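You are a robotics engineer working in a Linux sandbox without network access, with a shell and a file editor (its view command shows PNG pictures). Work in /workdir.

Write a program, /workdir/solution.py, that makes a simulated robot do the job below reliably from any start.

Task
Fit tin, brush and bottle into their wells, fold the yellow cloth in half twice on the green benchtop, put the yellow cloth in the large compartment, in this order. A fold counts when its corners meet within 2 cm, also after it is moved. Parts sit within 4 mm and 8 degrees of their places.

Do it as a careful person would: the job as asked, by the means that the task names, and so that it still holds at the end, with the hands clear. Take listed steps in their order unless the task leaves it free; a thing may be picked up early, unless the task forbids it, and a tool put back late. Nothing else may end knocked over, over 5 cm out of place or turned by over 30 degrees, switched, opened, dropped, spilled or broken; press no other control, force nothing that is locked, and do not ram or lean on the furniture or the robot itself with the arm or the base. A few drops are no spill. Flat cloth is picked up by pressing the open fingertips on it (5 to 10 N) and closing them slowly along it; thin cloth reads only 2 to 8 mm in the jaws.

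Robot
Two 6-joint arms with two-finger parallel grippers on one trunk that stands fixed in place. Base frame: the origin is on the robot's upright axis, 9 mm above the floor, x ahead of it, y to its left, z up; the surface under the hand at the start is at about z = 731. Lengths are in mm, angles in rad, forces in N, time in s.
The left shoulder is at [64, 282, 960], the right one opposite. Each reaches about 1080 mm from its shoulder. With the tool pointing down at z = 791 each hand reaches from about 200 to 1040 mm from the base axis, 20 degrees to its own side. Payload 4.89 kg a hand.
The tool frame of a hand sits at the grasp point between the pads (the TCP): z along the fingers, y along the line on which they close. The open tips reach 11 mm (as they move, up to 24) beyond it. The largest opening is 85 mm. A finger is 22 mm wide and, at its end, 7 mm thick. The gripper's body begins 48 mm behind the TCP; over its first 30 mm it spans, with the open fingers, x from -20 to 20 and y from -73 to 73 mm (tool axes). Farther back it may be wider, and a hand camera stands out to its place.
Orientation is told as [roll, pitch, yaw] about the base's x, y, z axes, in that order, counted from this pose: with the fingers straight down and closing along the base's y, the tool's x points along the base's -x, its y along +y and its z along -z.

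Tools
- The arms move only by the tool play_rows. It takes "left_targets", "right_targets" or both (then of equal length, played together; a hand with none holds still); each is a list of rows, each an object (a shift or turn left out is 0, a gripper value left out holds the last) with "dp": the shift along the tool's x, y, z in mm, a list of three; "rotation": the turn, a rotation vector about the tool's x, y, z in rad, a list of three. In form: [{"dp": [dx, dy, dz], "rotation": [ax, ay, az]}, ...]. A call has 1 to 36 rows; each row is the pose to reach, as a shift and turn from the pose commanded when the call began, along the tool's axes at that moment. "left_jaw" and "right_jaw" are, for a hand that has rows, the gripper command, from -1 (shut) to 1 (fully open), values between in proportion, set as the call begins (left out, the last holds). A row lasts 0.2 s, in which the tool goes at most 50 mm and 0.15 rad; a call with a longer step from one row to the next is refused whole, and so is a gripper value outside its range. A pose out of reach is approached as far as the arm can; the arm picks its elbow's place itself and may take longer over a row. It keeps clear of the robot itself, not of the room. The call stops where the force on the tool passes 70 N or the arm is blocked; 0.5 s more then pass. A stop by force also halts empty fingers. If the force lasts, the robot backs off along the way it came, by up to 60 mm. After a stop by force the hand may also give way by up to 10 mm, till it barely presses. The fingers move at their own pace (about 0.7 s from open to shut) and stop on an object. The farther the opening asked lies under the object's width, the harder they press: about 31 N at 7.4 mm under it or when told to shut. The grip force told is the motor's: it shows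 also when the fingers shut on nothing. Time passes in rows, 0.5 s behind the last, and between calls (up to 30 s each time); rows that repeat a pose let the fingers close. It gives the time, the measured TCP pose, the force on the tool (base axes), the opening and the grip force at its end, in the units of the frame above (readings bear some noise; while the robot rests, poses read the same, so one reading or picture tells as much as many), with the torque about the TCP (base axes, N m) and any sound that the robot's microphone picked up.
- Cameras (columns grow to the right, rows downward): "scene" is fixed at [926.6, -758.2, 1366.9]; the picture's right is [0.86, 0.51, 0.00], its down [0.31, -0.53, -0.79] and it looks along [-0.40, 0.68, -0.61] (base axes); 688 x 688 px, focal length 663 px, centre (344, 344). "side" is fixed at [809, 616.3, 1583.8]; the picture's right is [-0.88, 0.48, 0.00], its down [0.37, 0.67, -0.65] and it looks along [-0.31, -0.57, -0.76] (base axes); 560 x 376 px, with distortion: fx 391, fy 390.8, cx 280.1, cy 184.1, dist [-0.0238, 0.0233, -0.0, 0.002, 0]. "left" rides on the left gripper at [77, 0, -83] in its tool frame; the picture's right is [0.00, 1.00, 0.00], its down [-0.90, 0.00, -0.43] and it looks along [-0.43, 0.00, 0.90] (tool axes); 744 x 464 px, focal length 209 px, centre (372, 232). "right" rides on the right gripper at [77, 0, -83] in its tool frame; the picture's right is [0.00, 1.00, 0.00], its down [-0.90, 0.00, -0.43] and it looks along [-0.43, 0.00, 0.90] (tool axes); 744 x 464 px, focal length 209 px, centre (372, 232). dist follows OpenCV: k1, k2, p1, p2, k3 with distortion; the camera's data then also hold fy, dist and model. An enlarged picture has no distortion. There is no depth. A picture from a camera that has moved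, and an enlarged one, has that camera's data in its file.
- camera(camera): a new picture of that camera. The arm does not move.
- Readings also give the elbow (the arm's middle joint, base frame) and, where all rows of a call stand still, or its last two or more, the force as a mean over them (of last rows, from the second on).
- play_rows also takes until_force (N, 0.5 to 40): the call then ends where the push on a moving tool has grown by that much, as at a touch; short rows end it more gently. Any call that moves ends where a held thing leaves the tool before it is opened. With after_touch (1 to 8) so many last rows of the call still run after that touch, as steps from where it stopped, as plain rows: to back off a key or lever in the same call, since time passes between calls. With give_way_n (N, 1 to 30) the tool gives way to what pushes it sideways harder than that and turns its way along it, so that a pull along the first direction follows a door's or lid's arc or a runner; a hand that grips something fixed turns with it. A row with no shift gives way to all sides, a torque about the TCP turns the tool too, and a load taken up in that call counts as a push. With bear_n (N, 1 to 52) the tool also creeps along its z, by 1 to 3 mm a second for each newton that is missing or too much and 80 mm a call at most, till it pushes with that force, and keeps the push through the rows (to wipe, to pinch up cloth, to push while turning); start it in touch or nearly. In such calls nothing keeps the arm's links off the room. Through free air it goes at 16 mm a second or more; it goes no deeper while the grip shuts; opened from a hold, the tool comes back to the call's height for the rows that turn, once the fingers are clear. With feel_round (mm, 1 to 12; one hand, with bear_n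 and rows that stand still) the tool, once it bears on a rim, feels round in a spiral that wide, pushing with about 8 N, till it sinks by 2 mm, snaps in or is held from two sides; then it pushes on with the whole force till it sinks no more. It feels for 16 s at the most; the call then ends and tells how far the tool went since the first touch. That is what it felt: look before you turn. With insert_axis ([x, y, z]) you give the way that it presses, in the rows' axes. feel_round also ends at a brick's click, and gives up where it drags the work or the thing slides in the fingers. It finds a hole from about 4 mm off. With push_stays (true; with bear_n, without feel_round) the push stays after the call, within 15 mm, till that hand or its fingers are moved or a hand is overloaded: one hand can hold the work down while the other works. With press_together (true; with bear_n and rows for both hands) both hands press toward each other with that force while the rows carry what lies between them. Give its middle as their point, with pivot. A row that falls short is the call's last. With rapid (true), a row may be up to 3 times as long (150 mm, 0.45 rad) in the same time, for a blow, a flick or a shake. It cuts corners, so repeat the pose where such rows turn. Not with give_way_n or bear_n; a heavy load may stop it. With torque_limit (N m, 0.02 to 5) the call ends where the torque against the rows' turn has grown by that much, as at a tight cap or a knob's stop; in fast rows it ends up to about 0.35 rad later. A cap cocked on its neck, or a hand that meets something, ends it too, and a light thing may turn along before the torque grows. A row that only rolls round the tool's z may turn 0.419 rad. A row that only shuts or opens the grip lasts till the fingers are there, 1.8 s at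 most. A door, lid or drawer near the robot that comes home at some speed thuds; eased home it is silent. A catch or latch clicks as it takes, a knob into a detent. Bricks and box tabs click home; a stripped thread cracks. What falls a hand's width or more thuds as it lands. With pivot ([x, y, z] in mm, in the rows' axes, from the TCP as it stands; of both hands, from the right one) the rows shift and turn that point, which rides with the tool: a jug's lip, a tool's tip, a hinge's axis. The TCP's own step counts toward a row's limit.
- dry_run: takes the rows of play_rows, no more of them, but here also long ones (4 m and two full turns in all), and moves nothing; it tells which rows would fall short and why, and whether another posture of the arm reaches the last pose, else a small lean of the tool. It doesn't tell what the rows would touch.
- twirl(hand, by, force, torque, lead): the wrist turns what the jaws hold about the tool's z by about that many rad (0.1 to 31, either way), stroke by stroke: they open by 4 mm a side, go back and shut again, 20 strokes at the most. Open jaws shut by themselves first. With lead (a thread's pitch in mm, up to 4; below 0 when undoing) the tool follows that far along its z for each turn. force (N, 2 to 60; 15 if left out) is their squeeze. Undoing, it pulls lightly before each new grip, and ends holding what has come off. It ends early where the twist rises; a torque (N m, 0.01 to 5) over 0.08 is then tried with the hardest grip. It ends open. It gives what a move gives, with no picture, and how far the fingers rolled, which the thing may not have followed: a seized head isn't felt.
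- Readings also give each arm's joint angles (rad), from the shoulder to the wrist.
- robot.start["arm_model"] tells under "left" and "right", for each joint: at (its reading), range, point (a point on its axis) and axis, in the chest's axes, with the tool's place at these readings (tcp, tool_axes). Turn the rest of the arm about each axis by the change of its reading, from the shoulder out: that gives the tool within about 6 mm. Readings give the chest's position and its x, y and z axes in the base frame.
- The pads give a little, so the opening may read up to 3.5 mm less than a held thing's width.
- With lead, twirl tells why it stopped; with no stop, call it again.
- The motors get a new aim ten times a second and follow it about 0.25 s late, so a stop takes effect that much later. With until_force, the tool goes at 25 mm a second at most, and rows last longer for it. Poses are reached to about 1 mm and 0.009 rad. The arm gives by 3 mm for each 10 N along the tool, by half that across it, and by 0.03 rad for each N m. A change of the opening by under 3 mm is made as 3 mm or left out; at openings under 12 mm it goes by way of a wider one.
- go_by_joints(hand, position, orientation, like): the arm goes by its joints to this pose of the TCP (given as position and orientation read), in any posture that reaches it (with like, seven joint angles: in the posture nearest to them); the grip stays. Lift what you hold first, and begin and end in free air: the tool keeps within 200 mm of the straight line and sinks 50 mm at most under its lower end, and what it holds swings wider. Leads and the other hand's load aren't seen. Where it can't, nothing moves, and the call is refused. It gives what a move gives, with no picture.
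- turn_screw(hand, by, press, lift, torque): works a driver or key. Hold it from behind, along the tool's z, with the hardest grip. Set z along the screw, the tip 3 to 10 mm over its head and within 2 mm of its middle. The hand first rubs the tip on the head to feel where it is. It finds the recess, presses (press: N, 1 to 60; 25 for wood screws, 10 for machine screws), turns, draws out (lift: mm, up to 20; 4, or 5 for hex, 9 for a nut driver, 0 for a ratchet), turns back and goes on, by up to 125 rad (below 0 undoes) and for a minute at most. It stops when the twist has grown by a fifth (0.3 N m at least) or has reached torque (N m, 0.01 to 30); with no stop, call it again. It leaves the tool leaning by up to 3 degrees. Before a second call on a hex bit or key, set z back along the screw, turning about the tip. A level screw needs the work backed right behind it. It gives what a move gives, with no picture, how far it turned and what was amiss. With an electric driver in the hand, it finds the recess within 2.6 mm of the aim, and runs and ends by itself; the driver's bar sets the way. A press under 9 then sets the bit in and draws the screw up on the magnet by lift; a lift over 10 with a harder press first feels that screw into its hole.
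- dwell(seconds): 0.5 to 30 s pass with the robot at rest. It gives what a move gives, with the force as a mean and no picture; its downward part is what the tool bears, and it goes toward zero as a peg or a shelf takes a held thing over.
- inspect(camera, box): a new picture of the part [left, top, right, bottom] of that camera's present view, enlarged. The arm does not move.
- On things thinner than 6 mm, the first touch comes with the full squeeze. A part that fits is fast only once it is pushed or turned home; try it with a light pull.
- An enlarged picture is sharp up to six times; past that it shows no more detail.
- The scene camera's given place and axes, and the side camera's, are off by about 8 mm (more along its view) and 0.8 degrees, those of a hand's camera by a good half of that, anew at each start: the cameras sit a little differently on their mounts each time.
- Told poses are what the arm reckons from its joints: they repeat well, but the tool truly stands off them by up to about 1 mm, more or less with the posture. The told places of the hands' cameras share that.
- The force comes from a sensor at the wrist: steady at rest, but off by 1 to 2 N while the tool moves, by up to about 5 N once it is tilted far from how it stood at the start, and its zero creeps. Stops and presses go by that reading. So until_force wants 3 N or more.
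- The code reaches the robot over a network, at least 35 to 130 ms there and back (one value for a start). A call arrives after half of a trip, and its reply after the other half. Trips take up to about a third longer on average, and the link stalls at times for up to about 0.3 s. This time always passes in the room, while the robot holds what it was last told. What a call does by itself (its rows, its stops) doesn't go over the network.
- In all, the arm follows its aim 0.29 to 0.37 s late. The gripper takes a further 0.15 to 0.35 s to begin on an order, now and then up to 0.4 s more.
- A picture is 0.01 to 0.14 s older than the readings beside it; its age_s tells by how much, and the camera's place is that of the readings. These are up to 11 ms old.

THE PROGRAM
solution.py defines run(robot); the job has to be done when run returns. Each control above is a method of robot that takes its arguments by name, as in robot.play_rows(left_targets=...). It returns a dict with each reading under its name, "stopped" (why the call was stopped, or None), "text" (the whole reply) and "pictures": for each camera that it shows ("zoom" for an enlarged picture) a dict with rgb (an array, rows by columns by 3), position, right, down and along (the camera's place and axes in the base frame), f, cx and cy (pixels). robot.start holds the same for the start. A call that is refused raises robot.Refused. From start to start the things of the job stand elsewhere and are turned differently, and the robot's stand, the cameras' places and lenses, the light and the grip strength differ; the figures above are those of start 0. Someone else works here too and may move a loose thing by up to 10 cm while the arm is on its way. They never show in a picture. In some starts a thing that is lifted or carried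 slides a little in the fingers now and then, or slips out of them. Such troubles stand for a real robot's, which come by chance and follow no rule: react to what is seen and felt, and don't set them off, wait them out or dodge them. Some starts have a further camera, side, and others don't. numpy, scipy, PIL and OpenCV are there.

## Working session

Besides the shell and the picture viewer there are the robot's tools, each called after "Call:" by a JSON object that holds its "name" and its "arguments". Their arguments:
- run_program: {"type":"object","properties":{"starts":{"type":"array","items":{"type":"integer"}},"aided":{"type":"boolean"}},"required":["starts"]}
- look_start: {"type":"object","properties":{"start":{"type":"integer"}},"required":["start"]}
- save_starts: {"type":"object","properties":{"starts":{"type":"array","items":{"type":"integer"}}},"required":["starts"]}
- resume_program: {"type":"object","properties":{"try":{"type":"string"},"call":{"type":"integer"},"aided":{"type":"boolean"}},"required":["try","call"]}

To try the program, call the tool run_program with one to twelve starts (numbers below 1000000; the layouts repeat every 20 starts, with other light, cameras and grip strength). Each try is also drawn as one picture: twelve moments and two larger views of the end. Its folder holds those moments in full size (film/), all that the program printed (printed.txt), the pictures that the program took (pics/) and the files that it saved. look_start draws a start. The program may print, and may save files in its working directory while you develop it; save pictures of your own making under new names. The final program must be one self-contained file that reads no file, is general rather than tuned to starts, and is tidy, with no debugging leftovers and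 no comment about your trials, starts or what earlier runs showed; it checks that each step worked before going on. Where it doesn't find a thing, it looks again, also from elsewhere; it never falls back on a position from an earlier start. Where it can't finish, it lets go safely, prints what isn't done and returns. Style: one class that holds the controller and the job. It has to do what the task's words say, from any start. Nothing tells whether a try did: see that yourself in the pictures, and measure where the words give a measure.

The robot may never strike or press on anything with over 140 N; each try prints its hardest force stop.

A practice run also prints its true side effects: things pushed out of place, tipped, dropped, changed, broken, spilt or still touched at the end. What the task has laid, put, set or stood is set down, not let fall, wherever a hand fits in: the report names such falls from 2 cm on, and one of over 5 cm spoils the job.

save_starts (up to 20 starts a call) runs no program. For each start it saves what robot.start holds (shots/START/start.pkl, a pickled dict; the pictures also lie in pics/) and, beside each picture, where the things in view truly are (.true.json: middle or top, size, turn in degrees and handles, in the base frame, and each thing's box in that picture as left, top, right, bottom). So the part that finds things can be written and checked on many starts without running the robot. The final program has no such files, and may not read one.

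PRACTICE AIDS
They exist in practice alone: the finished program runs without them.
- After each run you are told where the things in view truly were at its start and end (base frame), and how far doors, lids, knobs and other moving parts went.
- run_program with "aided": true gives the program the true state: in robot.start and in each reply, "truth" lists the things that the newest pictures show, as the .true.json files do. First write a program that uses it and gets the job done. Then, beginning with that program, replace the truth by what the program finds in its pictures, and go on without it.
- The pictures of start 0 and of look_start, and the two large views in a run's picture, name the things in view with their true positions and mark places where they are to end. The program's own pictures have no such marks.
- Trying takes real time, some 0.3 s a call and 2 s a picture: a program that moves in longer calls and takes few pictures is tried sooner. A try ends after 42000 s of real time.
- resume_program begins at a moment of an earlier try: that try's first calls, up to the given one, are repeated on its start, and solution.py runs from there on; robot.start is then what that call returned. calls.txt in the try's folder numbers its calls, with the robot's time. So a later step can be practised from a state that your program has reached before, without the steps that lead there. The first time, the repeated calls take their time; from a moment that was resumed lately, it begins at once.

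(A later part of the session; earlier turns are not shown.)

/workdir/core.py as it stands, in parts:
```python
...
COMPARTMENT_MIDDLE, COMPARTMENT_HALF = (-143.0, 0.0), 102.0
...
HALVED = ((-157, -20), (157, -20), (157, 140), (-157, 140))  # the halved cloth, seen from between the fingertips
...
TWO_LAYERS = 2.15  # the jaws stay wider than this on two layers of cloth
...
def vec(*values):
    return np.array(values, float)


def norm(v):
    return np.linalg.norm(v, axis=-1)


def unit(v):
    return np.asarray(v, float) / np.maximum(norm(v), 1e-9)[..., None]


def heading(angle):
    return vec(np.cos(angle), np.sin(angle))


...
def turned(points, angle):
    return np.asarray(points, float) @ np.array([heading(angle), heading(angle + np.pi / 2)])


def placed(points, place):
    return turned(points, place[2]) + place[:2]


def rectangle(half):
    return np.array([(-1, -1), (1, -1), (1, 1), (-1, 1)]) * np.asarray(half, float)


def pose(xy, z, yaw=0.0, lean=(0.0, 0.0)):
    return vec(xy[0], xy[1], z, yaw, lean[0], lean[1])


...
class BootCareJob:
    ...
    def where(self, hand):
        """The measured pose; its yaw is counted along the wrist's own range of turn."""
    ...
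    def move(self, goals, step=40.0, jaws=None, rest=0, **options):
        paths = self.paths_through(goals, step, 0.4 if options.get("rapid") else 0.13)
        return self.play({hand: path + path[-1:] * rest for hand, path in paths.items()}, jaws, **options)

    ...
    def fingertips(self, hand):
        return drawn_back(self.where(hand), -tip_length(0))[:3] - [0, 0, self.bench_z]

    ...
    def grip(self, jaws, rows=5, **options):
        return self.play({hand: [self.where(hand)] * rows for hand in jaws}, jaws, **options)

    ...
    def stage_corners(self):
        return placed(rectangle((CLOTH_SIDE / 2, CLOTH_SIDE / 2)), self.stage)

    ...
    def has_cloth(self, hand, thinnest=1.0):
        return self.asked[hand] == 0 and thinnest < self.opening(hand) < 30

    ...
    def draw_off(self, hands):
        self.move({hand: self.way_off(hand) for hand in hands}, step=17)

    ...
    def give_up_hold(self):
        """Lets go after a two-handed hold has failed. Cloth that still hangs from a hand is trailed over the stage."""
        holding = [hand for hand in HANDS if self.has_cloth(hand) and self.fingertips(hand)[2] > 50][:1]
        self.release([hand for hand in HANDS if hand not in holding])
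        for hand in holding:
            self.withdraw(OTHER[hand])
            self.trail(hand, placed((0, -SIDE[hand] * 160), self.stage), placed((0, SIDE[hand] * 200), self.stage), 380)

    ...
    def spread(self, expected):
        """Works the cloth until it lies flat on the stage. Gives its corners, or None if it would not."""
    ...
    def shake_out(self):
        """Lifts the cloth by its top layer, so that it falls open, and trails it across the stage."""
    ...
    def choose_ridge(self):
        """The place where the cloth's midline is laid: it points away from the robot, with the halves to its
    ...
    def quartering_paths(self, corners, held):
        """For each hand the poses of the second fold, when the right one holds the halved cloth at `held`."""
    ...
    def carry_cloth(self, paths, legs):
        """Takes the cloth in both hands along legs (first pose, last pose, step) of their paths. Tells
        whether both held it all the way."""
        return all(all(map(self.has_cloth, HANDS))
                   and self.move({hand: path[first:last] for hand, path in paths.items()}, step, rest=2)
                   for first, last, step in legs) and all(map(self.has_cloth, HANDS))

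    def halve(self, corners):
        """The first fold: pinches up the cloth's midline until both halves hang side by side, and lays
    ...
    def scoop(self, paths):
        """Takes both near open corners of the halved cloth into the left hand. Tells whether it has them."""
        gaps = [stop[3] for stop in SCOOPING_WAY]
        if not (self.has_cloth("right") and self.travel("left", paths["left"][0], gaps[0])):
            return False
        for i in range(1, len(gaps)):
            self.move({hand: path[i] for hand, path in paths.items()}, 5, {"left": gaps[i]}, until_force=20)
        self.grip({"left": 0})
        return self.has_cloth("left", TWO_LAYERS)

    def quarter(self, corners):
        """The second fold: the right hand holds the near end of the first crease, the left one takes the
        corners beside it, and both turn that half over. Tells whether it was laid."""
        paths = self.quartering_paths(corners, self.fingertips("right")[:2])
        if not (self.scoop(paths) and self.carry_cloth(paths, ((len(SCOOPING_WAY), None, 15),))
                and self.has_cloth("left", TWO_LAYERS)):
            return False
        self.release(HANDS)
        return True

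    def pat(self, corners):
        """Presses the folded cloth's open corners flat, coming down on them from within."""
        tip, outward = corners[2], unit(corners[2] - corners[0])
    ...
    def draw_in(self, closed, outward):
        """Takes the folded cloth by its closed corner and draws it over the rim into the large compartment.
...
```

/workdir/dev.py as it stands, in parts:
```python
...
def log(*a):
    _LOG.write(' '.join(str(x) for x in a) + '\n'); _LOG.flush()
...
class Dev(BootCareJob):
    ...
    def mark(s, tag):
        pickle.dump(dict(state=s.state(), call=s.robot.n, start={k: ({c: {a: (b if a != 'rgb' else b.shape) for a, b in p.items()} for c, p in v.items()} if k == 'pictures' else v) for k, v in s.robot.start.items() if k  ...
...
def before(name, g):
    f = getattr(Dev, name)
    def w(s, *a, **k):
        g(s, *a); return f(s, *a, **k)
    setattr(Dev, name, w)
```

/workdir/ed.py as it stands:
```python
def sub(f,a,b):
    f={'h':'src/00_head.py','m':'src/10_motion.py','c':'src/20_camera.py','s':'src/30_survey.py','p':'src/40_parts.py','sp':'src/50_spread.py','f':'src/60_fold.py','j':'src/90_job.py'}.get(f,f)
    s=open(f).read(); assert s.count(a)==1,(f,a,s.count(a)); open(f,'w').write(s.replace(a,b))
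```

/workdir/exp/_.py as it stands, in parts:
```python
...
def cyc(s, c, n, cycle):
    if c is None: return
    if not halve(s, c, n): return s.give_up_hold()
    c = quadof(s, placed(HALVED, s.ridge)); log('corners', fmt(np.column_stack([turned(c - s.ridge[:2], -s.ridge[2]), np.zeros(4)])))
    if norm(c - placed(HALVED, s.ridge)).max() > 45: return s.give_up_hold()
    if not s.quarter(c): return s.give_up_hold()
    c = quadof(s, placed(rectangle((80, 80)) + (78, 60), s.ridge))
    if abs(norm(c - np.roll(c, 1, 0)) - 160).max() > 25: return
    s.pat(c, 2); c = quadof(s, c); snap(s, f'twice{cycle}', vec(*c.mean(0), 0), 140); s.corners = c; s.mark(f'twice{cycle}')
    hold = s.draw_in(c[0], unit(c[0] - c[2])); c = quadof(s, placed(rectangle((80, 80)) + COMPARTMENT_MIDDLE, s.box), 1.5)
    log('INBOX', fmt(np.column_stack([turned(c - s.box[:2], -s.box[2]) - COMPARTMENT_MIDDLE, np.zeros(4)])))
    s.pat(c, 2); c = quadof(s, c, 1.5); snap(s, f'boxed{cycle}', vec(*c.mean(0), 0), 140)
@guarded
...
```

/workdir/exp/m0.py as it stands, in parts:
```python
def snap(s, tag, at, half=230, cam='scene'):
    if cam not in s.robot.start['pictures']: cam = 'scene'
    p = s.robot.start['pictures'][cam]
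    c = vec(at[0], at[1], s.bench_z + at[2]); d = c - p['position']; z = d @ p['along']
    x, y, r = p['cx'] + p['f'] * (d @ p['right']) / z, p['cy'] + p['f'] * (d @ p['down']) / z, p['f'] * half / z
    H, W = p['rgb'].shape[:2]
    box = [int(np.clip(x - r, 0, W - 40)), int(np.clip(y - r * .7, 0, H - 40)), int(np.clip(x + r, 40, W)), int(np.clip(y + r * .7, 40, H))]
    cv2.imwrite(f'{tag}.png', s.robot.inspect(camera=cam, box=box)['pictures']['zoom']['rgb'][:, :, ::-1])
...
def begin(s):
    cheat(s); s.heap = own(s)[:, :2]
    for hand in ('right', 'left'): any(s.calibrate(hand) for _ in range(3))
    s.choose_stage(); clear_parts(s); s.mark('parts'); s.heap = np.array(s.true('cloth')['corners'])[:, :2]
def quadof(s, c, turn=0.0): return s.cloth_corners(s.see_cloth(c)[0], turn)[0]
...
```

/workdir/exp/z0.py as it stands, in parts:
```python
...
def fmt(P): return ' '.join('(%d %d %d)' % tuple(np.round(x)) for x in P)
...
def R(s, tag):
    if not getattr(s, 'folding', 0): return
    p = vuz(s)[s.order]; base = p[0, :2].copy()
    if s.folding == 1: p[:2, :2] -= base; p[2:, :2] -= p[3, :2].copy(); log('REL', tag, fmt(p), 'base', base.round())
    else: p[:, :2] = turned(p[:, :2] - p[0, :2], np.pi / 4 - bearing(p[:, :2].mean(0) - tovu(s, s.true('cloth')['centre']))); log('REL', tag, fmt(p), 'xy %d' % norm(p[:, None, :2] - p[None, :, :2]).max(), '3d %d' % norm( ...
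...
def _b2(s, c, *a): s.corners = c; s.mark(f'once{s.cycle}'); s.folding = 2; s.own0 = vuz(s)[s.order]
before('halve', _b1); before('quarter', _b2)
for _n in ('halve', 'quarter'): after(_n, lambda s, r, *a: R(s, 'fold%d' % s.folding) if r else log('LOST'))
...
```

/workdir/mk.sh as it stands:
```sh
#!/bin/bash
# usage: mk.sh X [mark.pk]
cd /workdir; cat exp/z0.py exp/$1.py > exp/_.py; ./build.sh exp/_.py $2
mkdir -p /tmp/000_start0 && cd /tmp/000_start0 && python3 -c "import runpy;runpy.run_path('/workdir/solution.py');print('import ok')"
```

```bash
cd /workdir && python3 - <<'E'
from ed import sub
sub('f','''        self.grip({"left": 0})
        return self.has_cloth("left", TWO_LAYERS)

    def quarter(self, corners):
        """The second fold: the right hand holds the near end of the first crease, the left one takes the
        corners beside it, and both turn that half over. Tells whether it was laid."""
        paths = self.quartering_paths(corners, self.fingertips("right")[:2])
        if not (self.scoop(paths) and self.carry_cloth(paths, ((len(SCOOPING_WAY), None, 15),))
                and self.has_cloth("left", TWO_LAYERS)):
            return False
''','''        self.grip({"left": 0})
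        return self.has_cloth("left", TWO_LAYERS)

    def put_back(self, paths):
        """Lets the scooped corners slide off the left hand's lower finger."""
        self.grip({"left": 22})
        self.move({"left": self.where("left") - pose(45 * heading(self.ridge[2]), 0), "right": paths["right"][0]}, step=8)
        self.draw_off(["left"])

    def quarter(self, paths):
        """The second fold: with the near end of the first crease in the right hand and the corners beside it
        in the left, turns that half over. Tells whether it was laid."""
        if not (self.carry_cloth(paths, ((len(SCOOPING_WAY), None, 15),)) and self.has_cloth("left", TWO_LAYERS)):
            return False
''')
sub('exp/z0.py',"before('quarter', _b2)","before('quartering_paths', _b2)")
E
cat exp/m0.py - > exp/h3.py <<'E'
SCOOPS = [SCOOPING_WAY,
          ((0, -72, 50, 66, 15), (8, -72, 33, 66, 80), (57, -72, 33, 66, 80), (57, -19, 33, 66, 70), (57, -19, 33, 66, 35), (47, -19, 25, 44, 30), (38, -19, 17, 22, 28))]
ARCS = [FOLDING_ARC, ((-1.0, 0.05, 0.2, 0.0, 0.7),) + FOLDING_ARC]
def cyc(s, c, n, cycle):
    global SCOOPING_WAY, FOLDING_ARC
    if c is None: return
    if not s.halve(c): return s.give_up_hold()
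    FOLDING_ARC = ARCS[n // 2 % 2]; c = placed(HALVED, s.ridge)
    for j in range(3):
        c = quadof(s, c); log('corners', fmt(np.column_stack([turned(c - s.ridge[:2], -s.ridge[2]), np.zeros(4)])))
        if j: s.folding = 1; R(s, 'back')
        if norm(c - placed(HALVED, s.ridge)).max() > 45: return s.give_up_hold()
        SCOOPING_WAY = SCOOPS[(n + j) % 2]; log('VARIANT', 'S%d' % ((n + j) % 2), 'A%d' % (n // 2 % 2))
        paths = s.quartering_paths(c, s.fingertips('right')[:2])
        if s.scoop(paths) and (j or cycle != 1): break
        s.put_back(paths)
    else: return s.give_up_hold()
    if not s.quarter(paths): return s.give_up_hold()
    c = quadof(s, placed(rectangle((80, 80)) + (78, 60), s.ridge))
    if abs(norm(c - np.roll(c, 1, 0)) - 160).max() > 25: return
    s.pat(c); c = quadof(s, c); snap(s, f'twice{cycle}', vec(*c.mean(0), 0), 140); s.corners = c; s.mark(f'twice{cycle}')
    hold = s.draw_in(c[0], unit(c[0] - c[2])); c = quadof(s, placed(rectangle((80, 80)) + COMPARTMENT_MIDDLE, s.box), 1.5)
    log('INBOX', fmt(np.column_stack([turned(c - s.box[:2], -s.box[2]) - COMPARTMENT_MIDDLE, np.zeros(4)])))
    s.pat(c); c = quadof(s, c, 1.5); R(s, 'end'); snap(s, f'boxed{cycle}', vec(*c.mean(0), 0), 140)
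@guarded
def run(s):
    begin(s); s.choose_ridge(); log('ridge', s.ridge, 'stage', s.stage); expected = s.heap; t0 = time.time()
    for cycle in range(6):
        cyc(s, s.spread(expected), START + 3 * cycle, cycle)
        if time.time() - t0 > 1800: break
        s.shake_out(); expected = s.stage_corners()
E
./mk.sh h3 && python3 names.py core.py; sed -n 1,60p runs/085_start2/log.txt | cut -c1-220
```

```text
import ok
undefined attrs ['fold_over']
unused methods ['__init__', 'choose_ridge', 'quartering_paths', 'halve', 'scoop', 'put_back', 'quarter', 'pat', 'run']
undefined names ['FOLDS', 'trouble']
unused top ['run']
MARK parts call 39
ridge [685.    50.     0.08] stage [659.59  11.93  -0.23]
SEE [43 107s] (-95 304 1) (-46 203 1) (107 131 1) (-104 202 3) open 0.27 quad [150. 338. 237.  91.] stray 50 [25. 19. 50. -4.]
  pinch ['l3:0', 'r2:3'] [1.9, 1.9]
  lay_out True 224.0
SEE [59 158s] (-89 408 1) (12 128 1) (-296 92 5) (-274 383 15) open 0.86 quad [324. 313. 240. 311.] stray 27 [17.  7. 27.  0.]
  pinch ['l1:2', 'r2:0'] [2.9, 2.6]
  lay_out True 278.0
SEE [75 206s] (4 427 1) (-293 402 20) (-305 109 1) (-2 118 11) open 1.0 quad [316. 313. 314. 313.] stray 19 [ 5.  5.  2. 19.]
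  iron
SEE [90 234s] (-1 433 1) (-311 421 19) (-309 113 1) (-5 123 11) open 0.99 quad [313. 314. 314. 315.] stray 4 [4. 4. 2. 4.]
MARK flat0 call 90
REL down (0 0 1) (14 14 5) (6 -3 21) (0 0 6) base [-44. 462.]
W [2.6, 2.6]
REL fold1 (0 0 1) (15 13 5) (6 -3 21) (0 0 6) base [-45. 462.]
SEE [103 276s] (-30 474 5) (-328 384 21) (-334 387 6) (-45 462 1) open 0.51 quad [321. 157. 317. 158.] stray 17 [17.  5.  4.  3.]
corners (-162 -15 0) (159 -21 0) (161 136 0) (-156 142 0)
MARK once0 call 104
WIDTHS [1.6, 2.6] (-13 19 20) (7 -1 -9)
REL down (0 0 1) (17 9 6) (-93 -116 16) (4 8 26) xy 166 3d 166 base [-49. 461.]
W [1.6, 2.6]
REL fold2 (0 0 1) (17 9 6) (-93 -120 14) (12 8 8) xy 169 3d 169 base [-49. 461.]
SEE [117 318s] (-36 475 6) (-99 318 14) (-40 472 8) (-49 461 1) open 0.26 quad [158. 162. 160. 162.] stray 4 [2. 2. 4. 2.]
REL patted (0 0 1) (16 10 8) (-94 -120 14) (11 9 9) xy 169 3d 169 base [-48. 461.]
SEE [133 346s] (-36 475 8) (-99 318 14) (-40 473 9) (-48 461 1) open 0.26 quad [158. 162. 160. 162.] stray 4 [3. 2. 4. 1.]
MARK twice0 call 134
VARIANT 1
REL down (0 0 5) (4 -6 10) (-95 -133 33) (-5 -11 11) xy 164 3d 166 base [-275. -266.]
W [85.1, 3.5]
REL stowed (0 0 5) (4 -6 10) (-100 -137 23) (-5 -11 11) xy 169 3d 170 base [-275. -266.]
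SEE [147 393s] (-269 -262 10) (-141 -370 23) (-265 -272 11) (-275 -266 5) open 0.26 quad [154. 151. 175. 164.] stray 8 [ 1. -3.  5.  8.]
INBOX (82 -80 0) (88 71 0) (-87 75 0) (-72 -88 0)
REL patted (0 0 5) (4 -6 10) (-103 -138 23) (-5 -12 12) xy 171 3d 172 base [-276. -266.]
SEE [163 421s] (-270 -262 10) (-140 -371 23) (-265 -272 12) (-276 -266 5) open 0.26 quad [156. 150. 175. 164.] stray 6 [ 2. -3.  4.  6.]
REOPEN
SEE [171 436s] (-270 -262 10) (-140 -371 23) (-265 -272 12) (-276 -266 5) open 0.26 quad [156. 151. 174. 163.] stray 7 [ 1. -2.  4.  7.]
  pinch [None] [2.6]
  trail
SEE [183 478s] (-164 375 1) (-84 235 16) (-198 102 18) (-203 249 8) open 0.35 quad [118. 211. 170. 356.] stray 44 [22.  5.  5. 44.]
  pinch ['l3:61', 'r1:31'] [2.6, 2.6]
  lay_out True 155.0
SEE [199 525s] (-271 410 1) (-304 187 22) (-99 148 6) (-31 340 22) open 0.63 quad [289. 180. 286. 253.] stray 51 
  pinch ['l0:1', 'r3:15'] [1.9, 2.6]
  lay_out True 261.0
SEE [215 576s] (-315 391 15) (-40 357 1) (-32 75 1) (-298 109 3) open 0.88 quad [251. 320. 314. 308.] stray 30 [ 4.  8. 23. 15.]
  pinch ['l3:13', 'r2:1'] [3.5, 1.9]
  lay_out True 243.0
SEE [231 622s] (-104 371 11) (-19 153 1) (-309 133 1) (-286 377 1) open 0.79 quad [315. 235. 302. 283.] stray 22 [13. 22. 14. 10.]
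  pinch ['l2:2', 'r1:30'] [2.6, 2.6]
  lay_out True 251.0
SEE [247 669s] (-12 95 7) (-289 109 1) (-305 398 1) (-53 391 8) open 0.9 quad [286. 311. 283. 314.] stray 23 [21.  9.  2.  8.]
  pinch ['l3:21', 'r0:1'] [2.9, 1.9]
  lay_out True 268.0
SEE [263 716s] (-269 119 34) (-28 158 16) (-39 445 13) (-283 413 4) open 0.89 quad [281. 314. 279. 315.] stray 22 [ 1. 22.  5.  2.]
  pinch ['l3:27', 'r0:17'] [2.9, 1.9]
  lay_out True 287.0
SEE [279 757s] (-315 134 24) (-61 109 15) (-22 395 13) (-281 407 19) open 0.88 quad [272. 315. 282. 315.] stray 22 [ 7. 22.  6.  0.]
  pinch ['l2:3', 'r3:17'] [1.9, 2.9]
  lay_out True 250.0
SEE [295 805s] (-19 129 26) (-18 365 16) (-305 392 12) (-300 136 22) open 0.88 quad [304. 284. 315. 275.] stray 23 [-4.  2. 23.  4.]
```

Call:
{"name": "run_program", "arguments": {"starts": [0,1,2,3,4,5,14,15,16,17,18,19], "aided": true}}

```text
start 0: the program ran to its end; ended at 1183 s after 435 calls; force stops 0; side effects: none; picture: runs/087_start0/film.png
truly, at the start (base frame, mm): red balm tin middle [557.0, 405.0, 743.0], turned 30.0 degrees; boot brush middle [581.0, 296.0, 745.0], turned 75.0 degrees; small oil bottle middle [532.0, 163.0, 764.0], turned -27.0 degrees; yellow cloth middle [764.0, 230.0, 752.0], its own corners [[713.0, 371.0, 736.0], [737.0, 219.0, 731.0], [889.0, 146.0, 731.0], [675.0, 188.0, 731.0]], 28% lying open; green benchtop top [816.0, -4.0, 731.0], turned -86.0 degrees; large compartment top [644.0, -351.0, 735.0], turned -86.0 degrees; black care box middle [684.0, -348.0, 746.0], turned -86.0 degrees
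truly, at the end (base frame, mm): red balm tin middle [557.0, 405.0, 743.0], turned 30.0 degrees; boot brush middle [478.0, 546.0, 747.0], turned 36.0 degrees; small oil bottle middle [577.0, 550.0, 764.0], turned 18.0 degrees; yellow cloth middle [645.0, -366.0, 747.0], its own corners [[541.0, -303.0, 741.0], [713.0, -401.0, 766.0], [557.0, -310.0, 735.0], [560.0, -314.0, 737.0]], 24% lying open; green benchtop top [816.0, -4.0, 731.0], turned -86.0 degrees; large compartment top [644.0, -351.0, 735.0], turned -86.0 degrees; black care box middle [684.0, -348.0, 746.0], turned -86.0 degrees

start 1: the program ran to its end; ended at 1374 s after 526 calls; force stops 0; side effects: none; picture: runs/087_start1/film.png
truly, at the start (base frame, mm): red balm tin middle [582.0, 324.0, 751.0], turned -137.0 degrees; boot brush middle [585.0, -10.0, 752.0], turned 22.0 degrees; small oil bottle middle [558.0, 186.0, 771.0], turned -73.0 degrees; yellow cloth middle [741.0, 256.0, 756.0], its own corners [[762.0, 378.0, 739.0], [712.0, 272.0, 739.0], [797.0, 130.0, 739.0], [654.0, 283.0, 739.0]], 29% lying open; green benchtop top [836.0, -50.0, 738.0], turned -84.0 degrees; large compartment top [674.0, -402.0, 742.0], turned -84.0 degrees; black care box middle [714.0, -398.0, 753.0], turned -84.0 degrees
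truly, at the end (base frame, mm): red balm tin middle [477.0, 487.0, 751.0], turned -114.0 degrees; boot brush middle [576.0, 496.0, 752.0], turned 25.0 degrees; small oil bottle middle [674.0, 508.0, 771.0], turned -45.0 degrees; yellow cloth middle [666.0, 24.0, 740.0], its own corners [[532.0, -157.0, 739.0], [840.0, -107.0, 746.0], [798.0, 202.0, 748.0], [513.0, 139.0, 762.0]], 98% lying open; green benchtop top [836.0, -50.0, 738.0], turned -84.0 degrees; large compartment top [674.0, -402.0, 742.0], turned -84.0 degrees

start 2: the program ran to its end; ended at 1261 s after 471 calls; force stops 0; side effects: none; picture: runs/087_start2/film.png
truly, at the start (base frame, mm): red balm tin middle [628.0, 229.0, 752.0], turned -89.0 degrees; boot brush middle [532.0, -122.0, 753.0], turned -160.0 degrees; small oil bottle middle [511.0, -32.0, 772.0], turned 55.0 degrees; yellow cloth middle [776.0, -64.0, 760.0], its own corners [[734.0, 43.0, 740.0], [759.0, -67.0, 740.0], [892.0, -172.0, 740.0], [702.0, -55.0, 742.0]], 27% lying open; green benchtop top [758.0, -275.0, 739.0], turned -103.0 degrees; large compartment top [494.0, -558.0, 743.0], turned -103.0 degrees; black care box middle [533.0, -567.0, 754.0], turned -103.0 degrees
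truly, at the end (base frame, mm): red balm tin middle [593.0, 347.0, 752.0], turned -75.0 degrees; boot brush middle [691.0, 324.0, 753.0], turned -177.0 degrees; small oil bottle middle [787.0, 303.0, 772.0], turned 89.0 degrees; yellow cloth middle [660.0, 28.0, 741.0], its own corners [[840.0, 156.0, 740.0], [563.0, 164.0, 758.0], [487.0, -83.0, 755.0], [770.0, -127.0, 740.0]], 97% lying open; green benchtop top [758.0, -275.0, 739.0], turned -103.0 degrees; large compartment top [494.0, -558.0, 743.0], turned -103.0 degrees

start 3: the program ran to its end; ended at 1300 s after 520 calls; force stops 0; side effects: none; picture: runs/087_start3/film.png
truly, at the start (base frame, mm): red balm tin middle [546.0, 24.0, 762.0], turned 173.0 degrees; boot brush middle [417.0, 266.0, 764.0], turned 143.0 degrees; small oil bottle middle [392.0, 361.0, 783.0], turned -53.0 degrees; yellow cloth middle [626.0, 223.0, 769.0], its own corners [[606.0, 377.0, 754.0], [635.0, 222.0, 751.0], [730.0, 125.0, 751.0], [541.0, 222.0, 753.0]], 29% lying open; green benchtop top [684.0, -5.0, 750.0], turned -85.0 degrees; large compartment top [521.0, -357.0, 754.0], turned -85.0 degrees; black care box middle [561.0, -353.0, 765.0], turned -85.0 degrees
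truly, at the end (base frame, mm): red balm tin middle [335.0, 537.0, 762.0], turned -102.0 degrees; boot brush middle [436.0, 545.0, 764.0], turned -142.0 degrees; small oil bottle middle [369.0, 385.0, 783.0], turned -37.0 degrees; yellow cloth middle [584.0, 135.0, 752.0], its own corners [[420.0, 193.0, 755.0], [731.0, 221.0, 751.0], [738.0, 217.0, 763.0], [430.0, 192.0, 761.0]], 51% lying open; green benchtop top [684.0, -5.0, 750.0], turned -85.0 degrees; large compartment top [521.0, -357.0, 754.0], turned -85.0 degrees; black care box middle [561.0, -353.0, 765.0], turned -85.0 degrees

start 4: the program ran to its end; ended at 1191 s after 468 calls; force stops 0; side effects: care cloth is still touched; picture: runs/087_start4/film.png
truly, at the start (base frame, mm): red balm tin middle [556.0, 440.0, 747.0], turned -161.0 degrees; boot brush middle [556.0, 287.0, 749.0], turned -55.0 degrees; small oil bottle middle [489.0, 173.0, 768.0], turned 25.0 degrees; yellow cloth middle [721.0, 323.0, 760.0], its own corners [[708.0, 441.0, 735.0], [710.0, 316.0, 735.0], [813.0, 251.0, 739.0], [683.0, 329.0, 739.0]], 18% lying open; green benchtop top [815.0, 97.0, 735.0], turned -83.0 degrees; large compartment top [663.0, -260.0, 739.0], turned -83.0 degrees; black care box middle [703.0, -255.0, 750.0], turned -83.0 degrees
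truly, at the end (base frame, mm): red balm tin middle [448.0, 625.0, 747.0], turned -133.0 degrees; boot brush middle [552.0, 556.0, 749.0], turned 18.0 degrees; small oil bottle middle [646.0, 650.0, 768.0], turned 74.0 degrees; yellow cloth middle [634.0, 134.0, 737.0], its own corners [[783.0, 218.0, 745.0], [780.0, 220.0, 746.0], [476.0, 194.0, 735.0], [495.0, 183.0, 757.0]], 50% lying open; green benchtop top [815.0, 97.0, 735.0], turned -83.0 degrees; large compartment top [663.0, -260.0, 739.0], turned -83.0 degrees; black care box middle [703.0, -255.0, 750.0], turned -83.0 degrees

start 5: the program ran to its end; ended at 1699 s after 721 calls; force stops 0; side effects: none; picture: runs/087_start5/film.png
truly, at the start (base frame, mm): red balm tin middle [408.0, 463.0, 745.0], turned -81.0 degrees; boot brush middle [518.0, 261.0, 746.0], turned 65.0 degrees; small oil bottle middle [447.0, 398.0, 765.0], turned -127.0 degrees; yellow cloth middle [660.0, 397.0, 750.0], its own corners [[655.0, 551.0, 733.0], [651.0, 394.0, 733.0], [760.0, 289.0, 733.0], [572.0, 398.0, 737.0]], 31% lying open; green benchtop top [769.0, 147.0, 732.0], turned -78.0 degrees; large compartment top [650.0, -222.0, 736.0], turned -78.0 degrees; black care box middle [689.0, -214.0, 747.0], turned -78.0 degrees
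truly, at the end (base frame, mm): red balm tin middle [357.0, 645.0, 745.0], turned -113.0 degrees; boot brush middle [455.0, 662.0, 746.0], turned 48.0 degrees; small oil bottle middle [551.0, 684.0, 765.0], turned -105.0 degrees; yellow cloth middle [663.0, 162.0, 734.0], its own corners [[771.0, 353.0, 735.0], [503.0, 247.0, 742.0], [556.0, -30.0, 733.0], [853.0, 55.0, 733.0]], 98% lying open; green benchtop top [769.0, 147.0, 732.0], turned -78.0 degrees; large compartment top [650.0, -222.0, 736.0], turned -78.0 degrees

start 14: the program ran to its end; ended at 1159 s after 473 calls; force stops 0; side effects: none; picture: runs/087_start14/film.png
truly, at the start (base frame, mm): red balm tin middle [672.0, 276.0, 762.0], turned 129.0 degrees; boot brush middle [533.0, 233.0, 764.0], turned 138.0 degrees; small oil bottle middle [486.0, -105.0, 783.0], turned 115.0 degrees; yellow cloth middle [725.0, 6.0, 773.0], its own corners [[736.0, 123.0, 751.0], [721.0, 1.0, 751.0], [783.0, -85.0, 760.0], [666.0, 45.0, 751.0]], 23% lying open; green benchtop top [748.0, -240.0, 750.0], turned -100.0 degrees; large compartment top [497.0, -535.0, 754.0], turned -100.0 degrees; black care box middle [536.0, -542.0, 765.0], turned -100.0 degrees
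truly, at the end (base frame, mm): red balm tin middle [551.0, 372.0, 762.0], turned 145.0 degrees; boot brush middle [650.0, 357.0, 764.0], turned -173.0 degrees; small oil bottle middle [735.0, 343.0, 765.0], turned -83.0 degrees; yellow cloth middle [504.0, -534.0, 762.0], its own corners [[452.0, -451.0, 757.0], [443.0, -437.0, 755.0], [436.0, -452.0, 765.0], [451.0, -451.0, 755.0]], 25% lying open; green benchtop top [748.0, -240.0, 750.0], turned -100.0 degrees; large compartment top [497.0, -535.0, 754.0], turned -100.0 degrees; black care box middle [536.0, -542.0, 765.0], turned -100.0 degrees

start 15: the program ran to its end; ended at 1474 s after 608 calls; force stops 0; side effects: none; picture: runs/087_start15/film.png
truly, at the start (base frame, mm): red balm tin middle [543.0, 222.0, 746.0], turned -6.0 degrees; boot brush middle [505.0, -102.0, 747.0], turned -145.0 degrees; small oil bottle middle [557.0, 51.0, 766.0], turned -3.0 degrees; yellow cloth middle [754.0, 64.0, 753.0], its own corners [[787.0, 199.0, 734.0], [737.0, 73.0, 734.0], [793.0, -71.0, 734.0], [673.0, 101.0, 736.0]], 29% lying open; green benchtop top [727.0, -185.0, 733.0], turned -99.0 degrees; large compartment top [480.0, -483.0, 737.0], turned -99.0 degrees; black care box middle [519.0, -490.0, 748.0], turned -99.0 degrees
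truly, at the end (base frame, mm): red balm tin middle [522.0, 426.0, 746.0], turned 11.0 degrees; boot brush middle [616.0, 408.0, 747.0], turned -165.0 degrees; small oil bottle middle [719.0, 394.0, 766.0], turned 33.0 degrees; yellow cloth middle [656.0, 46.0, 742.0], its own corners [[649.0, 215.0, 763.0], [641.0, 159.0, 739.0], [626.0, -35.0, 734.0], [628.0, -28.0, 734.0]], 35% lying open; green benchtop top [727.0, -185.0, 733.0], turned -99.0 degrees; large compartment top [480.0, -483.0, 737.0], turned -99.0 degrees; black care box middle [519.0, -490.0, 748.0], turned -99.0 degrees

start 16: the program ran to its end; ended at 1136 s after 480 calls; force stops 0; side effects: none; picture: runs/087_start16/film.png
truly, at the start (base frame, mm): red balm tin middle [491.0, 459.0, 755.0], turned 96.0 degrees; boot brush middle [530.0, 76.0, 756.0], turned -158.0 degrees; small oil bottle middle [449.0, 292.0, 775.0], turned 45.0 degrees; yellow cloth middle [678.0, 311.0, 763.0], its own corners [[623.0, 451.0, 743.0], [637.0, 297.0, 743.0], [809.0, 242.0, 743.0], [587.0, 265.0, 743.0]], 30% lying open; green benchtop top [760.0, 91.0, 742.0], turned -80.0 degrees; large compartment top [625.0, -272.0, 746.0], turned -80.0 degrees; black care box middle [664.0, -266.0, 757.0], turned -80.0 degrees
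truly, at the end (base frame, mm): red balm tin middle [491.0, 459.0, 755.0], turned 96.0 degrees; boot brush middle [366.0, 600.0, 756.0], turned -128.0 degrees; small oil bottle middle [464.0, 618.0, 775.0], turned 88.0 degrees; yellow cloth middle [583.0, 134.0, 745.0], its own corners [[731.0, 218.0, 750.0], [430.0, 191.0, 755.0], [420.0, 193.0, 743.0], [714.0, 198.0, 743.0]], 51% lying open; green benchtop top [760.0, 91.0, 742.0], turned -80.0 degrees; large compartment top [625.0, -272.0, 746.0], turned -80.0 degrees; black care box middle [664.0, -266.0, 757.0], turned -80.0 degrees

start 17: the program ran to its end; ended at 1303 s after 517 calls; force stops 0; side effects: none; picture: runs/087_start17/film.png
truly, at the start (base frame, mm): red balm tin middle [406.0, 412.0, 744.0], turned -70.0 degrees; boot brush middle [535.0, 393.0, 745.0], turned -87.0 degrees; small oil bottle middle [427.0, 196.0, 764.0], turned 128.0 degrees; yellow cloth middle [627.0, 370.0, 752.0], its own corners [[604.0, 487.0, 732.0], [617.0, 370.0, 732.0], [722.0, 263.0, 732.0], [560.0, 399.0, 732.0]], 25% lying open; green benchtop top [722.0, 72.0, 731.0], turned -84.0 degrees; large compartment top [564.0, -282.0, 735.0], turned -84.0 degrees; black care box middle [603.0, -278.0, 746.0], turned -84.0 degrees
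truly, at the end (base frame, mm): red balm tin middle [364.0, 607.0, 744.0], turned -38.0 degrees; boot brush middle [462.0, 616.0, 745.0], turned -136.0 degrees; small oil bottle middle [563.0, 628.0, 764.0], turned 178.0 degrees; yellow cloth middle [593.0, 135.0, 735.0], its own corners [[434.0, 191.0, 745.0], [436.0, 191.0, 742.0], [718.0, 215.0, 738.0], [720.0, 217.0, 738.0]], 49% lying open; green benchtop top [722.0, 72.0, 731.0], turned -84.0 degrees; large compartment top [564.0, -282.0, 735.0], turned -84.0 degrees; black care box middle [603.0, -278.0, 746.0], turned -84.0 degrees

start 18: the program ran to its end; ended at 1017 s after 416 calls; force stops 0; side effects: none; picture: runs/087_start18/film.png
truly, at the start (base frame, mm): red balm tin middle [509.0, 326.0, 759.0], turned 32.0 degrees; boot brush middle [447.0, 66.0, 760.0], turned -43.0 degrees; small oil bottle middle [443.0, 196.0, 779.0], turned 77.0 degrees; yellow cloth middle [712.0, 58.0, 766.0], its own corners [[769.0, 191.0, 756.0], [702.0, 45.0, 747.0], [758.0, -41.0, 779.0], [667.0, 89.0, 747.0]], 20% lying open; green benchtop top [704.0, -174.0, 746.0], turned -97.0 degrees; large compartment top [471.0, -483.0, 750.0], turned -97.0 degrees; black care box middle [511.0, -488.0, 761.0], turned -97.0 degrees
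truly, at the end (base frame, mm): red balm tin middle [475.0, 428.0, 759.0], turned 47.0 degrees; boot brush middle [574.0, 417.0, 760.0], turned 15.0 degrees; small oil bottle middle [677.0, 405.0, 761.0], turned 101.0 degrees; yellow cloth middle [584.0, 135.0, 749.0], its own corners [[735.0, 219.0, 748.0], [706.0, 189.0, 747.0], [421.0, 194.0, 751.0], [426.0, 194.0, 759.0]], 51% lying open; green benchtop top [704.0, -174.0, 746.0], turned -97.0 degrees; large compartment top [471.0, -483.0, 750.0], turned -97.0 degrees

start 19: the program ran to its end; ended at 1467 s after 577 calls; force stops 0; side effects: none; picture: runs/087_start19/film.png
truly, at the start (base frame, mm): red balm tin middle [386.0, 344.0, 747.0], turned -136.0 degrees; boot brush middle [438.0, 3.0, 748.0], turned -159.0 degrees; small oil bottle middle [555.0, 133.0, 767.0], turned 29.0 degrees; yellow cloth middle [600.0, 255.0, 754.0], its own corners [[574.0, 378.0, 737.0], [599.0, 251.0, 735.0], [705.0, 143.0, 735.0], [518.0, 275.0, 744.0]], 29% lying open; green benchtop top [714.0, 61.0, 734.0], turned -82.0 degrees; large compartment top [570.0, -299.0, 738.0], turned -82.0 degrees; black care box middle [610.0, -293.0, 749.0], turned -82.0 degrees
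truly, at the end (base frame, mm): red balm tin middle [338.0, 581.0, 747.0], turned -98.0 degrees; boot brush middle [436.0, 597.0, 748.0], turned -138.0 degrees; small oil bottle middle [536.0, 611.0, 767.0], turned 82.0 degrees; yellow cloth middle [580.0, 134.0, 738.0], its own corners [[416.0, 177.0, 742.0], [425.0, 196.0, 751.0], [731.0, 223.0, 748.0], [711.0, 206.0, 735.0]], 52% lying open; green benchtop top [714.0, 61.0, 734.0], turned -82.0 degrees; large compartment top [570.0, -299.0, 738.0], turned -82.0 degrees; black care box middle [610.0, -293.0, 749.0], turned -82.0 degrees
```

```bash
cd /workdir && for f in runs/087*/log.txt; do echo "== $f"; grep -E "MARK flat|VARIANT|WIDTHS|REL (fold|back|end|patted|stowed)|LOST|Trace|REOPEN" $f | sed 's/ base.*//; s/REL //; s/VARIANT //; s/WIDTHS //; s/MARK //' | tr '\n' '|' | sed 's/REOPEN|/\n/g'; echo; done
```

```text
== runs/087_start0/log.txt

flat1 call 360|fold1 (0 0 0) (-5 2 9) (-2 -1 3) (0 0 0)|S1 A1|[2.3, 2.3] (1 -1 11) (8 -33 -21)|back (0 0 0) (-6 2 9) (10 1 7) (0 0 0)|S0 A1|[2.3, 2.3] (20 -1 -2) (14 -32 -22)|fold2 (0 0 0) (-5 3 7) (5 18 25) (-121 -130 14) xy 194 3d 194|patted (0 0 0) (-5 4 3) (13 20 9) (-119 -131 14) xy 201 3d 201|stowed (0 0 4) (-4 -2 9) (10 14 10) (-119 -134 36) xy 196 3d 197|patted (0 0 4) (-5 -2 6) (10 14 10) (-121 -134 35) xy 197 3d 199|end (0 0 4) (-5 -2 6) (10 14 10) (-121 -134 35) xy 197 3d 199|
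== runs/087_start1/log.txt
flat0 call 135|fold1 (0 0 3) (-5 -2 13) (1 0 13) (0 0 3)|S1 A0|[1.6, 2.8] (8 0 -27) (2 -24 -27)|back (0 0 3) (-6 -2 13) (2 8 10) (0 0 3)|S0 A0|[1.6, 2.8] (21 0 -20) (6 -22 -26)|back (0 0 3) (-6 -2 13) (4 10 10) (0 0 3)|S1 A0|[1.6, 2.8] (14 -1 -31) (6 -25 -27)|

== runs/087_start14/log.txt
flat0 call 117|fold1 (0 0 1) (3 5 22) (6 -3 23) (0 0 1)|S0 A1|[0.0, 2.7] (14 -18 -5) (13 -32 -20)|back (0 0 1) (3 6 21) (4 -3 17) (0 0 1)|S1 A1|[2.1, 2.7] (17 0 -18) (13 -34 -24)|back (0 0 1) (3 6 21) (11 4 13) (0 0 1)|S0 A1|[1.7, 2.7] (19 0 -8) (18 -22 -2)|
flat1 call 399|fold1 (0 0 1) (0 2 3) (8 1 18) (0 0 9)|S1 A0|[2.3, 2.3] (10 0 -34) (15 0 -9)|back (0 0 1) (0 2 2) (3 -1 14) (0 0 1)|S0 A0|[2.3, 2.3] (21 1 -27) (23 -1 -4)|fold2 (0 0 1) (1 1 5) (11 9 1) (-8 17 14) xy 19 3d 23|patted (0 0 1) (1 0 4) (12 10 1) (-8 16 13) xy 20 3d 23|stowed (0 0 5) (1 -2 7) (10 9 5) (-4 15 14) xy 17 3d 18|patted (0 0 5) (0 -1 7) (12 10 5) (-4 15 15) xy 16 3d 19|end (0 0 5) (0 -1 7) (12 10 5) (-4 15 15) xy 16 3d 19|
== runs/087_start15/log.txt
flat0 call 111|fold1 (0 0 5) (-5 -2 6) (0 -9 14) (0 0 1)|S1 A1|[0.0, 2.4] (61 -35 25) (70 -44 33)|back (0 0 5) (-5 -2 6) (0 -9 13) (0 0 1)|S0 A1|[0.0, 2.4] (61 -37 21) (71 -46 29)|back (0 0 5) (-5 -2 6) (1 -10 13) (0 0 1)|S1 A1|[0.0, 2.4] (61 -35 22) (69 -46 29)|
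flat1 call 298|fold1 (0 0 9) (3 1 11) (9 -3 18) (0 0 1)|S0 A1|[0.0, 2.4] (64 -30 27) (68 -47 29)|back (0 0 9) (3 1 11) (9 -3 17) (0 0 1)|S1 A1|[0.0, 2.4] (63 -30 26) (67 -48 28)|back (0 0 9) (3 1 11) (9 -4 17) (0 0 1)|S0 A1|[2.0, 2.4] (48 -3 1) (47 -23 -3)|
flat2 call 562|fold1 (0 0 10) (-2 4 9) (-55 17 10) (0 0 10)|S1 A0|[0.0, 2.8] (65 -37 33) (37 -11 75)|back (0 0 10) (-2 4 9) (-55 16 10) (0 0 10)|S0 A0|[2.8, 2.8] (50 -5 -29) (21 -9 22)|LOST|
== runs/087_start16/log.txt
flat0 call 280|fold1 (0 0 1) (-3 6 10) (-1 1 7) (0 0 6)|S0 A0|[0.0, 2.4] (64 -35 25) (64 -36 26)|back (0 0 1) (-3 6 10) (0 2 9) (0 0 6)|S1 A0|[0.0, 2.4] (67 -32 25) (66 -34 27)|back (0 0 1) (-3 6 10) (0 2 9) (0 0 6)|S0 A0|[0.0, 2.4] (66 -32 27) (65 -33 28)|
flat1 call 422|fold1 (0 0 1) (21 17 8) (10 -2 14) (0 0 1)|S1 A1|[0.0, 2.4] (61 -24 29) (64 -39 28)|back (0 0 1) (20 17 8) (10 -3 13) (0 0 1)|S0 A1|[0.0, 2.4] (64 -24 29) (66 -39 27)|back (0 0 1) (20 17 8) (10 -4 13) (0 0 1)|S1 A1|[0.0, 2.4] (63 -25 29) (66 -40 27)|
== runs/087_start17/log.txt
flat0 call 197|fold1 (0 0 1) (-3 3 4) (-15 14 11) (0 0 1)|S1 A0|[0.0, 2.6] (68 -40 29) (55 -40 47)|back (0 0 1) (-2 3 4) (-14 14 11) (0 0 1)|S0 A0|[0.0, 2.6] (69 -39 30) (56 -39 48)|back (0 0 1) (-2 3 4) (-15 15 11) (0 0 1)|S1 A0|[0.0, 2.6] (68 -42 28) (54 -41 47)|
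flat1 call 459|fold1 (0 0 7) (2 2 7) (-1 0 14) (0 0 11)|S0 A0|[0.0, 2.3] (61 -36 30) (62 -38 32)|back (0 0 7) (2 2 7) (-1 0 14) (0 0 11)|S1 A0|[0.0, 2.3] (61 -38 29) (60 -40 31)|back (0 0 7) (3 2 7) (-1 0 14) (0 0 11)|S0 A0|[0.0, 2.3] (62 -38 29) (62 -40 32)|
== runs/087_start18/log.txt
flat0 call 163|fold1 (0 0 1) (-5 0 2) (-39 27 1) (0 0 4)|S0 A1|[0.0, 2.8] (69 -40 21) (37 -17 49)|back (0 0 1) (-5 0 2) (-39 27 2) (0 0 6)|S1 A1|[0.0, 2.8] (69 -39 20) (38 -16 46)|back (0 0 1) (-5 0 2) (-39 27 2) (0 0 6)|S0 A1|[0.0, 2.8] (68 -39 20) (37 -16 46)|
flat1 call 359|fold1 (0 0 1) (25 34 2) (5 1 13) (0 0 5)|S1 A0|[0.0, 2.8] (64 -26 20) (65 -35 20)|back (0 0 1) (25 33 2) (6 0 13) (0 0 5)|S0 A0|[0.0, 2.8] (68 -27 20) (68 -36 20)|back (0 0 1) (25 33 2) (5 1 13) (0 0 5)|S1 A0|[0.0, 2.8] (65 -26 20) (66 -35 20)|
== runs/087_start19/log.txt
flat0 call 89|fold1 (0 0 1) (-8 0 13) (1 -2 7) (0 0 1)|S1 A1|[0.0, 2.3] (64 -42 28) (66 -47 31)|back (0 0 1) (-8 0 13) (0 -2 7) (0 0 1)|S0 A1|[0.0, 2.3] (67 -42 27) (69 -47 31)|back (0 0 1) (-8 0 13) (0 -2 7) (0 0 1)|S1 A1|[0.0, 2.3] (63 -43 27) (65 -48 31)|
flat1 call 257|fold1 (0 0 1) (-4 4 10) (0 -3 18) (0 0 1)|S0 A1|[0.0, 2.3] (62 -34 23) (65 -46 32)|back (0 0 1) (-4 4 10) (1 -2 18) (0 0 1)|S1 A1|[0.0, 2.3] (62 -34 24) (65 -46 32)|back (0 0 1) (-4 4 10) (1 -2 18) (0 0 1)|S0 A1|[0.0, 2.3] (61 -34 25) (65 -46 33)|
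flat2 call 519|fold1 (0 0 1) (22 14 14) (12 16 18) (0 0 6)|S1 A0|[0.0, 2.0] (62 -24 33) (46 -38 30)|back (0 0 1) (22 14 14) (11 17 18) (0 0 8)|S0 A0|[0.0, 2.0] (62 -25 32) (45 -38 30)|back (0 0 1) (22 14 14) (11 17 18) (0 0 8)|S1 A0|[0.0, 2.0] (63 -23 34) (46 -38 31)|
== runs/087_start2/log.txt
flat0 call 90|fold1 (0 0 1) (-6 -4 14) (-19 7 14) (0 0 1)|S0 A1|[2.6, 2.9] (9 1 -30) (15 -1 -26)|fold2 (0 0 1) (-1 0 4) (21 0 1) (6 -2 22) xy 22 3d 25|patted (0 0 1) (0 0 4) (21 0 1) (8 -1 22) xy 21 3d 24|stowed (0 0 5) (-4 -5 16) (10 -19 7) (-8 -18 27) xy 21 3d 29|patted (0 0 5) (-4 -4 15) (10 -18 7) (-5 -14 26) xy 20 3d 25|end (0 0 5) (-4 -4 15) (10 -18 7) (-5 -14 26) xy 20 3d 25|

== runs/087_start3/log.txt
flat0 call 140|fold1 (0 0 6) (-2 -1 7) (-4 0 2) (0 0 1)|S1 A1|[0.0, 2.8] (59 -36 17) (59 -36 21)|back (0 0 6) (-2 -1 7) (-4 -1 2) (0 0 1)|S0 A1|[0.0, 2.8] (60 -35 19) (62 -34 22)|back (0 0 6) (-2 -1 7) (-4 -1 2) (0 0 1)|S1 A1|[0.0, 2.8] (63 -34 18) (64 -34 21)|
flat1 call 278|fold1 (0 0 1) (-3 4 2) (5 -3 19) (0 0 9)|S0 A1|[0.0, 2.4] (56 -18 16) (59 -30 17)|back (0 0 1) (-2 3 2) (6 -3 19) (0 0 8)|S1 A1|[0.0, 2.4] (57 -18 16) (59 -30 17)|back (0 0 1) (-2 3 2) (6 -3 19) (0 0 8)|S0 A1|[0.0, 2.4] (57 -17 15) (59 -30 16)|
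flat2 call 462|fold1 (0 0 1) (7 -4 13) (10 0 11) (0 0 6)|S1 A0|[0.0, 2.4] (56 -23 22) (57 -32 16)|back (0 0 1) (6 -5 13) (10 -2 11) (0 0 5)|S0 A0|[0.0, 2.4] (57 -22 22) (58 -31 16)|back (0 0 1) (7 -5 13) (10 -3 11) (0 0 5)|S1 A0|[0.0, 2.4] (56 -22 20) (58 -31 14)|
== runs/087_start4/log.txt
flat0 call 162|fold1 (0 0 0) (-8 1 1) (-3 -4 8) (0 0 0)|S0 A0|[2.5, 2.5] (18 1 -33) (19 0 -19)|fold2 (0 0 0) (-7 1 1) (13 7 3) (-3 10 20) xy 20 3d 23|patted (0 0 0) (-7 1 1) (13 6 2) (-1 11 17) xy 20 3d 20|stowed (0 0 5) (-6 0 7) (8 -4 11) (-8 0 24) xy 16 3d 20|patted (0 0 4) (-6 0 6) (9 -4 9) (-8 0 22) xy 17 3d 21|end (0 0 4) (-6 0 6) (9 -4 9) (-8 0 22) xy 17 3d 21|
flat1 call 410|fold1 (0 0 10) (3 -3 9) (12 -8 22) (0 0 5)|S1 A1|[2.0, 2.8] (-5 1 -14) (12 -23 -11)|back (0 0 11) (3 -2 10) (16 -15 14) (0 0 3)|S0 A1|[2.0, 2.8] (19 1 -1) (19 -10 1)|back (0 0 11) (3 -2 9) (6 -9 20) (0 0 1)|S1 A1|[2.0, 2.8] (7 1 -13) (20 -27 -10)|
== runs/087_start5/log.txt
flat0 call 287|fold1 (0 0 1) (-3 8 1) (-28 32 10) (0 0 3)|S1 A0|[0.0, 2.4] (66 -40 31) (39 -27 62)|back (0 0 1) (-4 7 1) (-28 32 9) (0 0 4)|S0 A0|[0.0, 2.4] (66 -43 32) (39 -29 62)|back (0 0 1) (-4 7 1) (-28 31 9) (0 0 4)|S1 A0|[0.0, 2.4] (67 -40 32) (39 -27 63)|
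```

```bash
cd /workdir && grep -n -A22 "MARK flat0" runs/087_start19/log.txt | cut -c1-260; grep -c STOP runs/087*/log.txt; grep -h "TEXT" runs/087*/log.txt | cut -c1-160 | sed 's/TEXT [0-9]*//' | sed 's/[0-9]\+/N/g' | sort | uniq -c | sort -rn | head
```

```text
12:MARK flat0 call 89
13-REL down (0 0 1) (-7 0 13) (1 -2 7) (0 0 1) base [ 44. 156.]
14-W [2.3, 2.3]
15-REL fold1 (0 0 1) (-8 0 13) (1 -2 7) (0 0 1) base [ 44. 155.]
16-SEE [103 277s] (-270 173 7) (-270 175 1) (44 155 1) (36 156 13) open 0.51 quad [321. 161. 317. 157.] stray 18 [15.  0.  5.  4.]
17-corners (-163 -13 0) (158 -17 0) (159 144 0) (-157 144 0)
18-VARIANT S1 A1
19-MARK once0 call 103
20-   TEXT 104 ["left hand (row 11: the arm would meet the robot's body; short by 7.0 mm and 0.0 rad)"]
21-   TEXT 105 ["left hand (row 2: the arm would meet the robot's body; short by 3.0 mm and 0.0 rad)"]
22-   TEXT 106 ["left hand (row 1: the arm would meet the robot's body; short by 5.0 mm and 0.0 rad)"]
23-   TEXT 107 ["left hand (row 1: the arm would meet the robot's body; short by 5.0 mm and 0.0 rad)"]
24-   TEXT 108 ["left hand (row 1: the arm would meet the robot's body; short by 5.0 mm and 0.0 rad)"]
25-   TEXT 109 ["left hand (row 1: the arm would meet the robot's body; short by 5.0 mm and 0.0 rad)"]
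26-   TEXT 110 ["left hand (row 1: the arm would meet the robot's body; short by 5.0 mm and 0.0 rad)"]
27-WIDTHS [0.0, 2.3] (64 -42 28) (66 -47 31)
28-SEE [118 301s] (-271 172 7) (-270 174 1) (44 155 1) (36 156 13) open 0.51 quad [322. 161. 317. 157.] stray 18 [15.  0.  5.  3.]
29-corners (-164 -14 0) (157 -17 0) (160 144 0) (-157 143 0)
30-REL back (0 0 1) (-8 0 13) (0 -2 7) (0 0 1) base [ 44. 155.]
31-VARIANT S0 A1
32-MARK once0 call 118
33-   TEXT 119 ["left hand (row 11: the arm would meet the robot's body; short by 7.0 mm and 0.0 rad)"]
34-   TEXT 120 ["left hand (row 2: the arm would meet the robot's body; short by 3.0 mm and 0.0 rad)"]
runs/087_start0/log.txt:2
runs/087_start1/log.txt:1
runs/087_start14/log.txt:2
runs/087_start15/log.txt:1
runs/087_start16/log.txt:0
runs/087_start17/log.txt:0
runs/087_start18/log.txt:3
runs/087_start19/log.txt:1
runs/087_start2/log.txt:1
runs/087_start3/log.txt:2
runs/087_start4/log.txt:1
runs/087_start5/log.txt:2
    330     ["left hand (row N: the arm would meet the robot's body; short by N.N mm and N.N rad)"]
      2     ['heard: thud']
```

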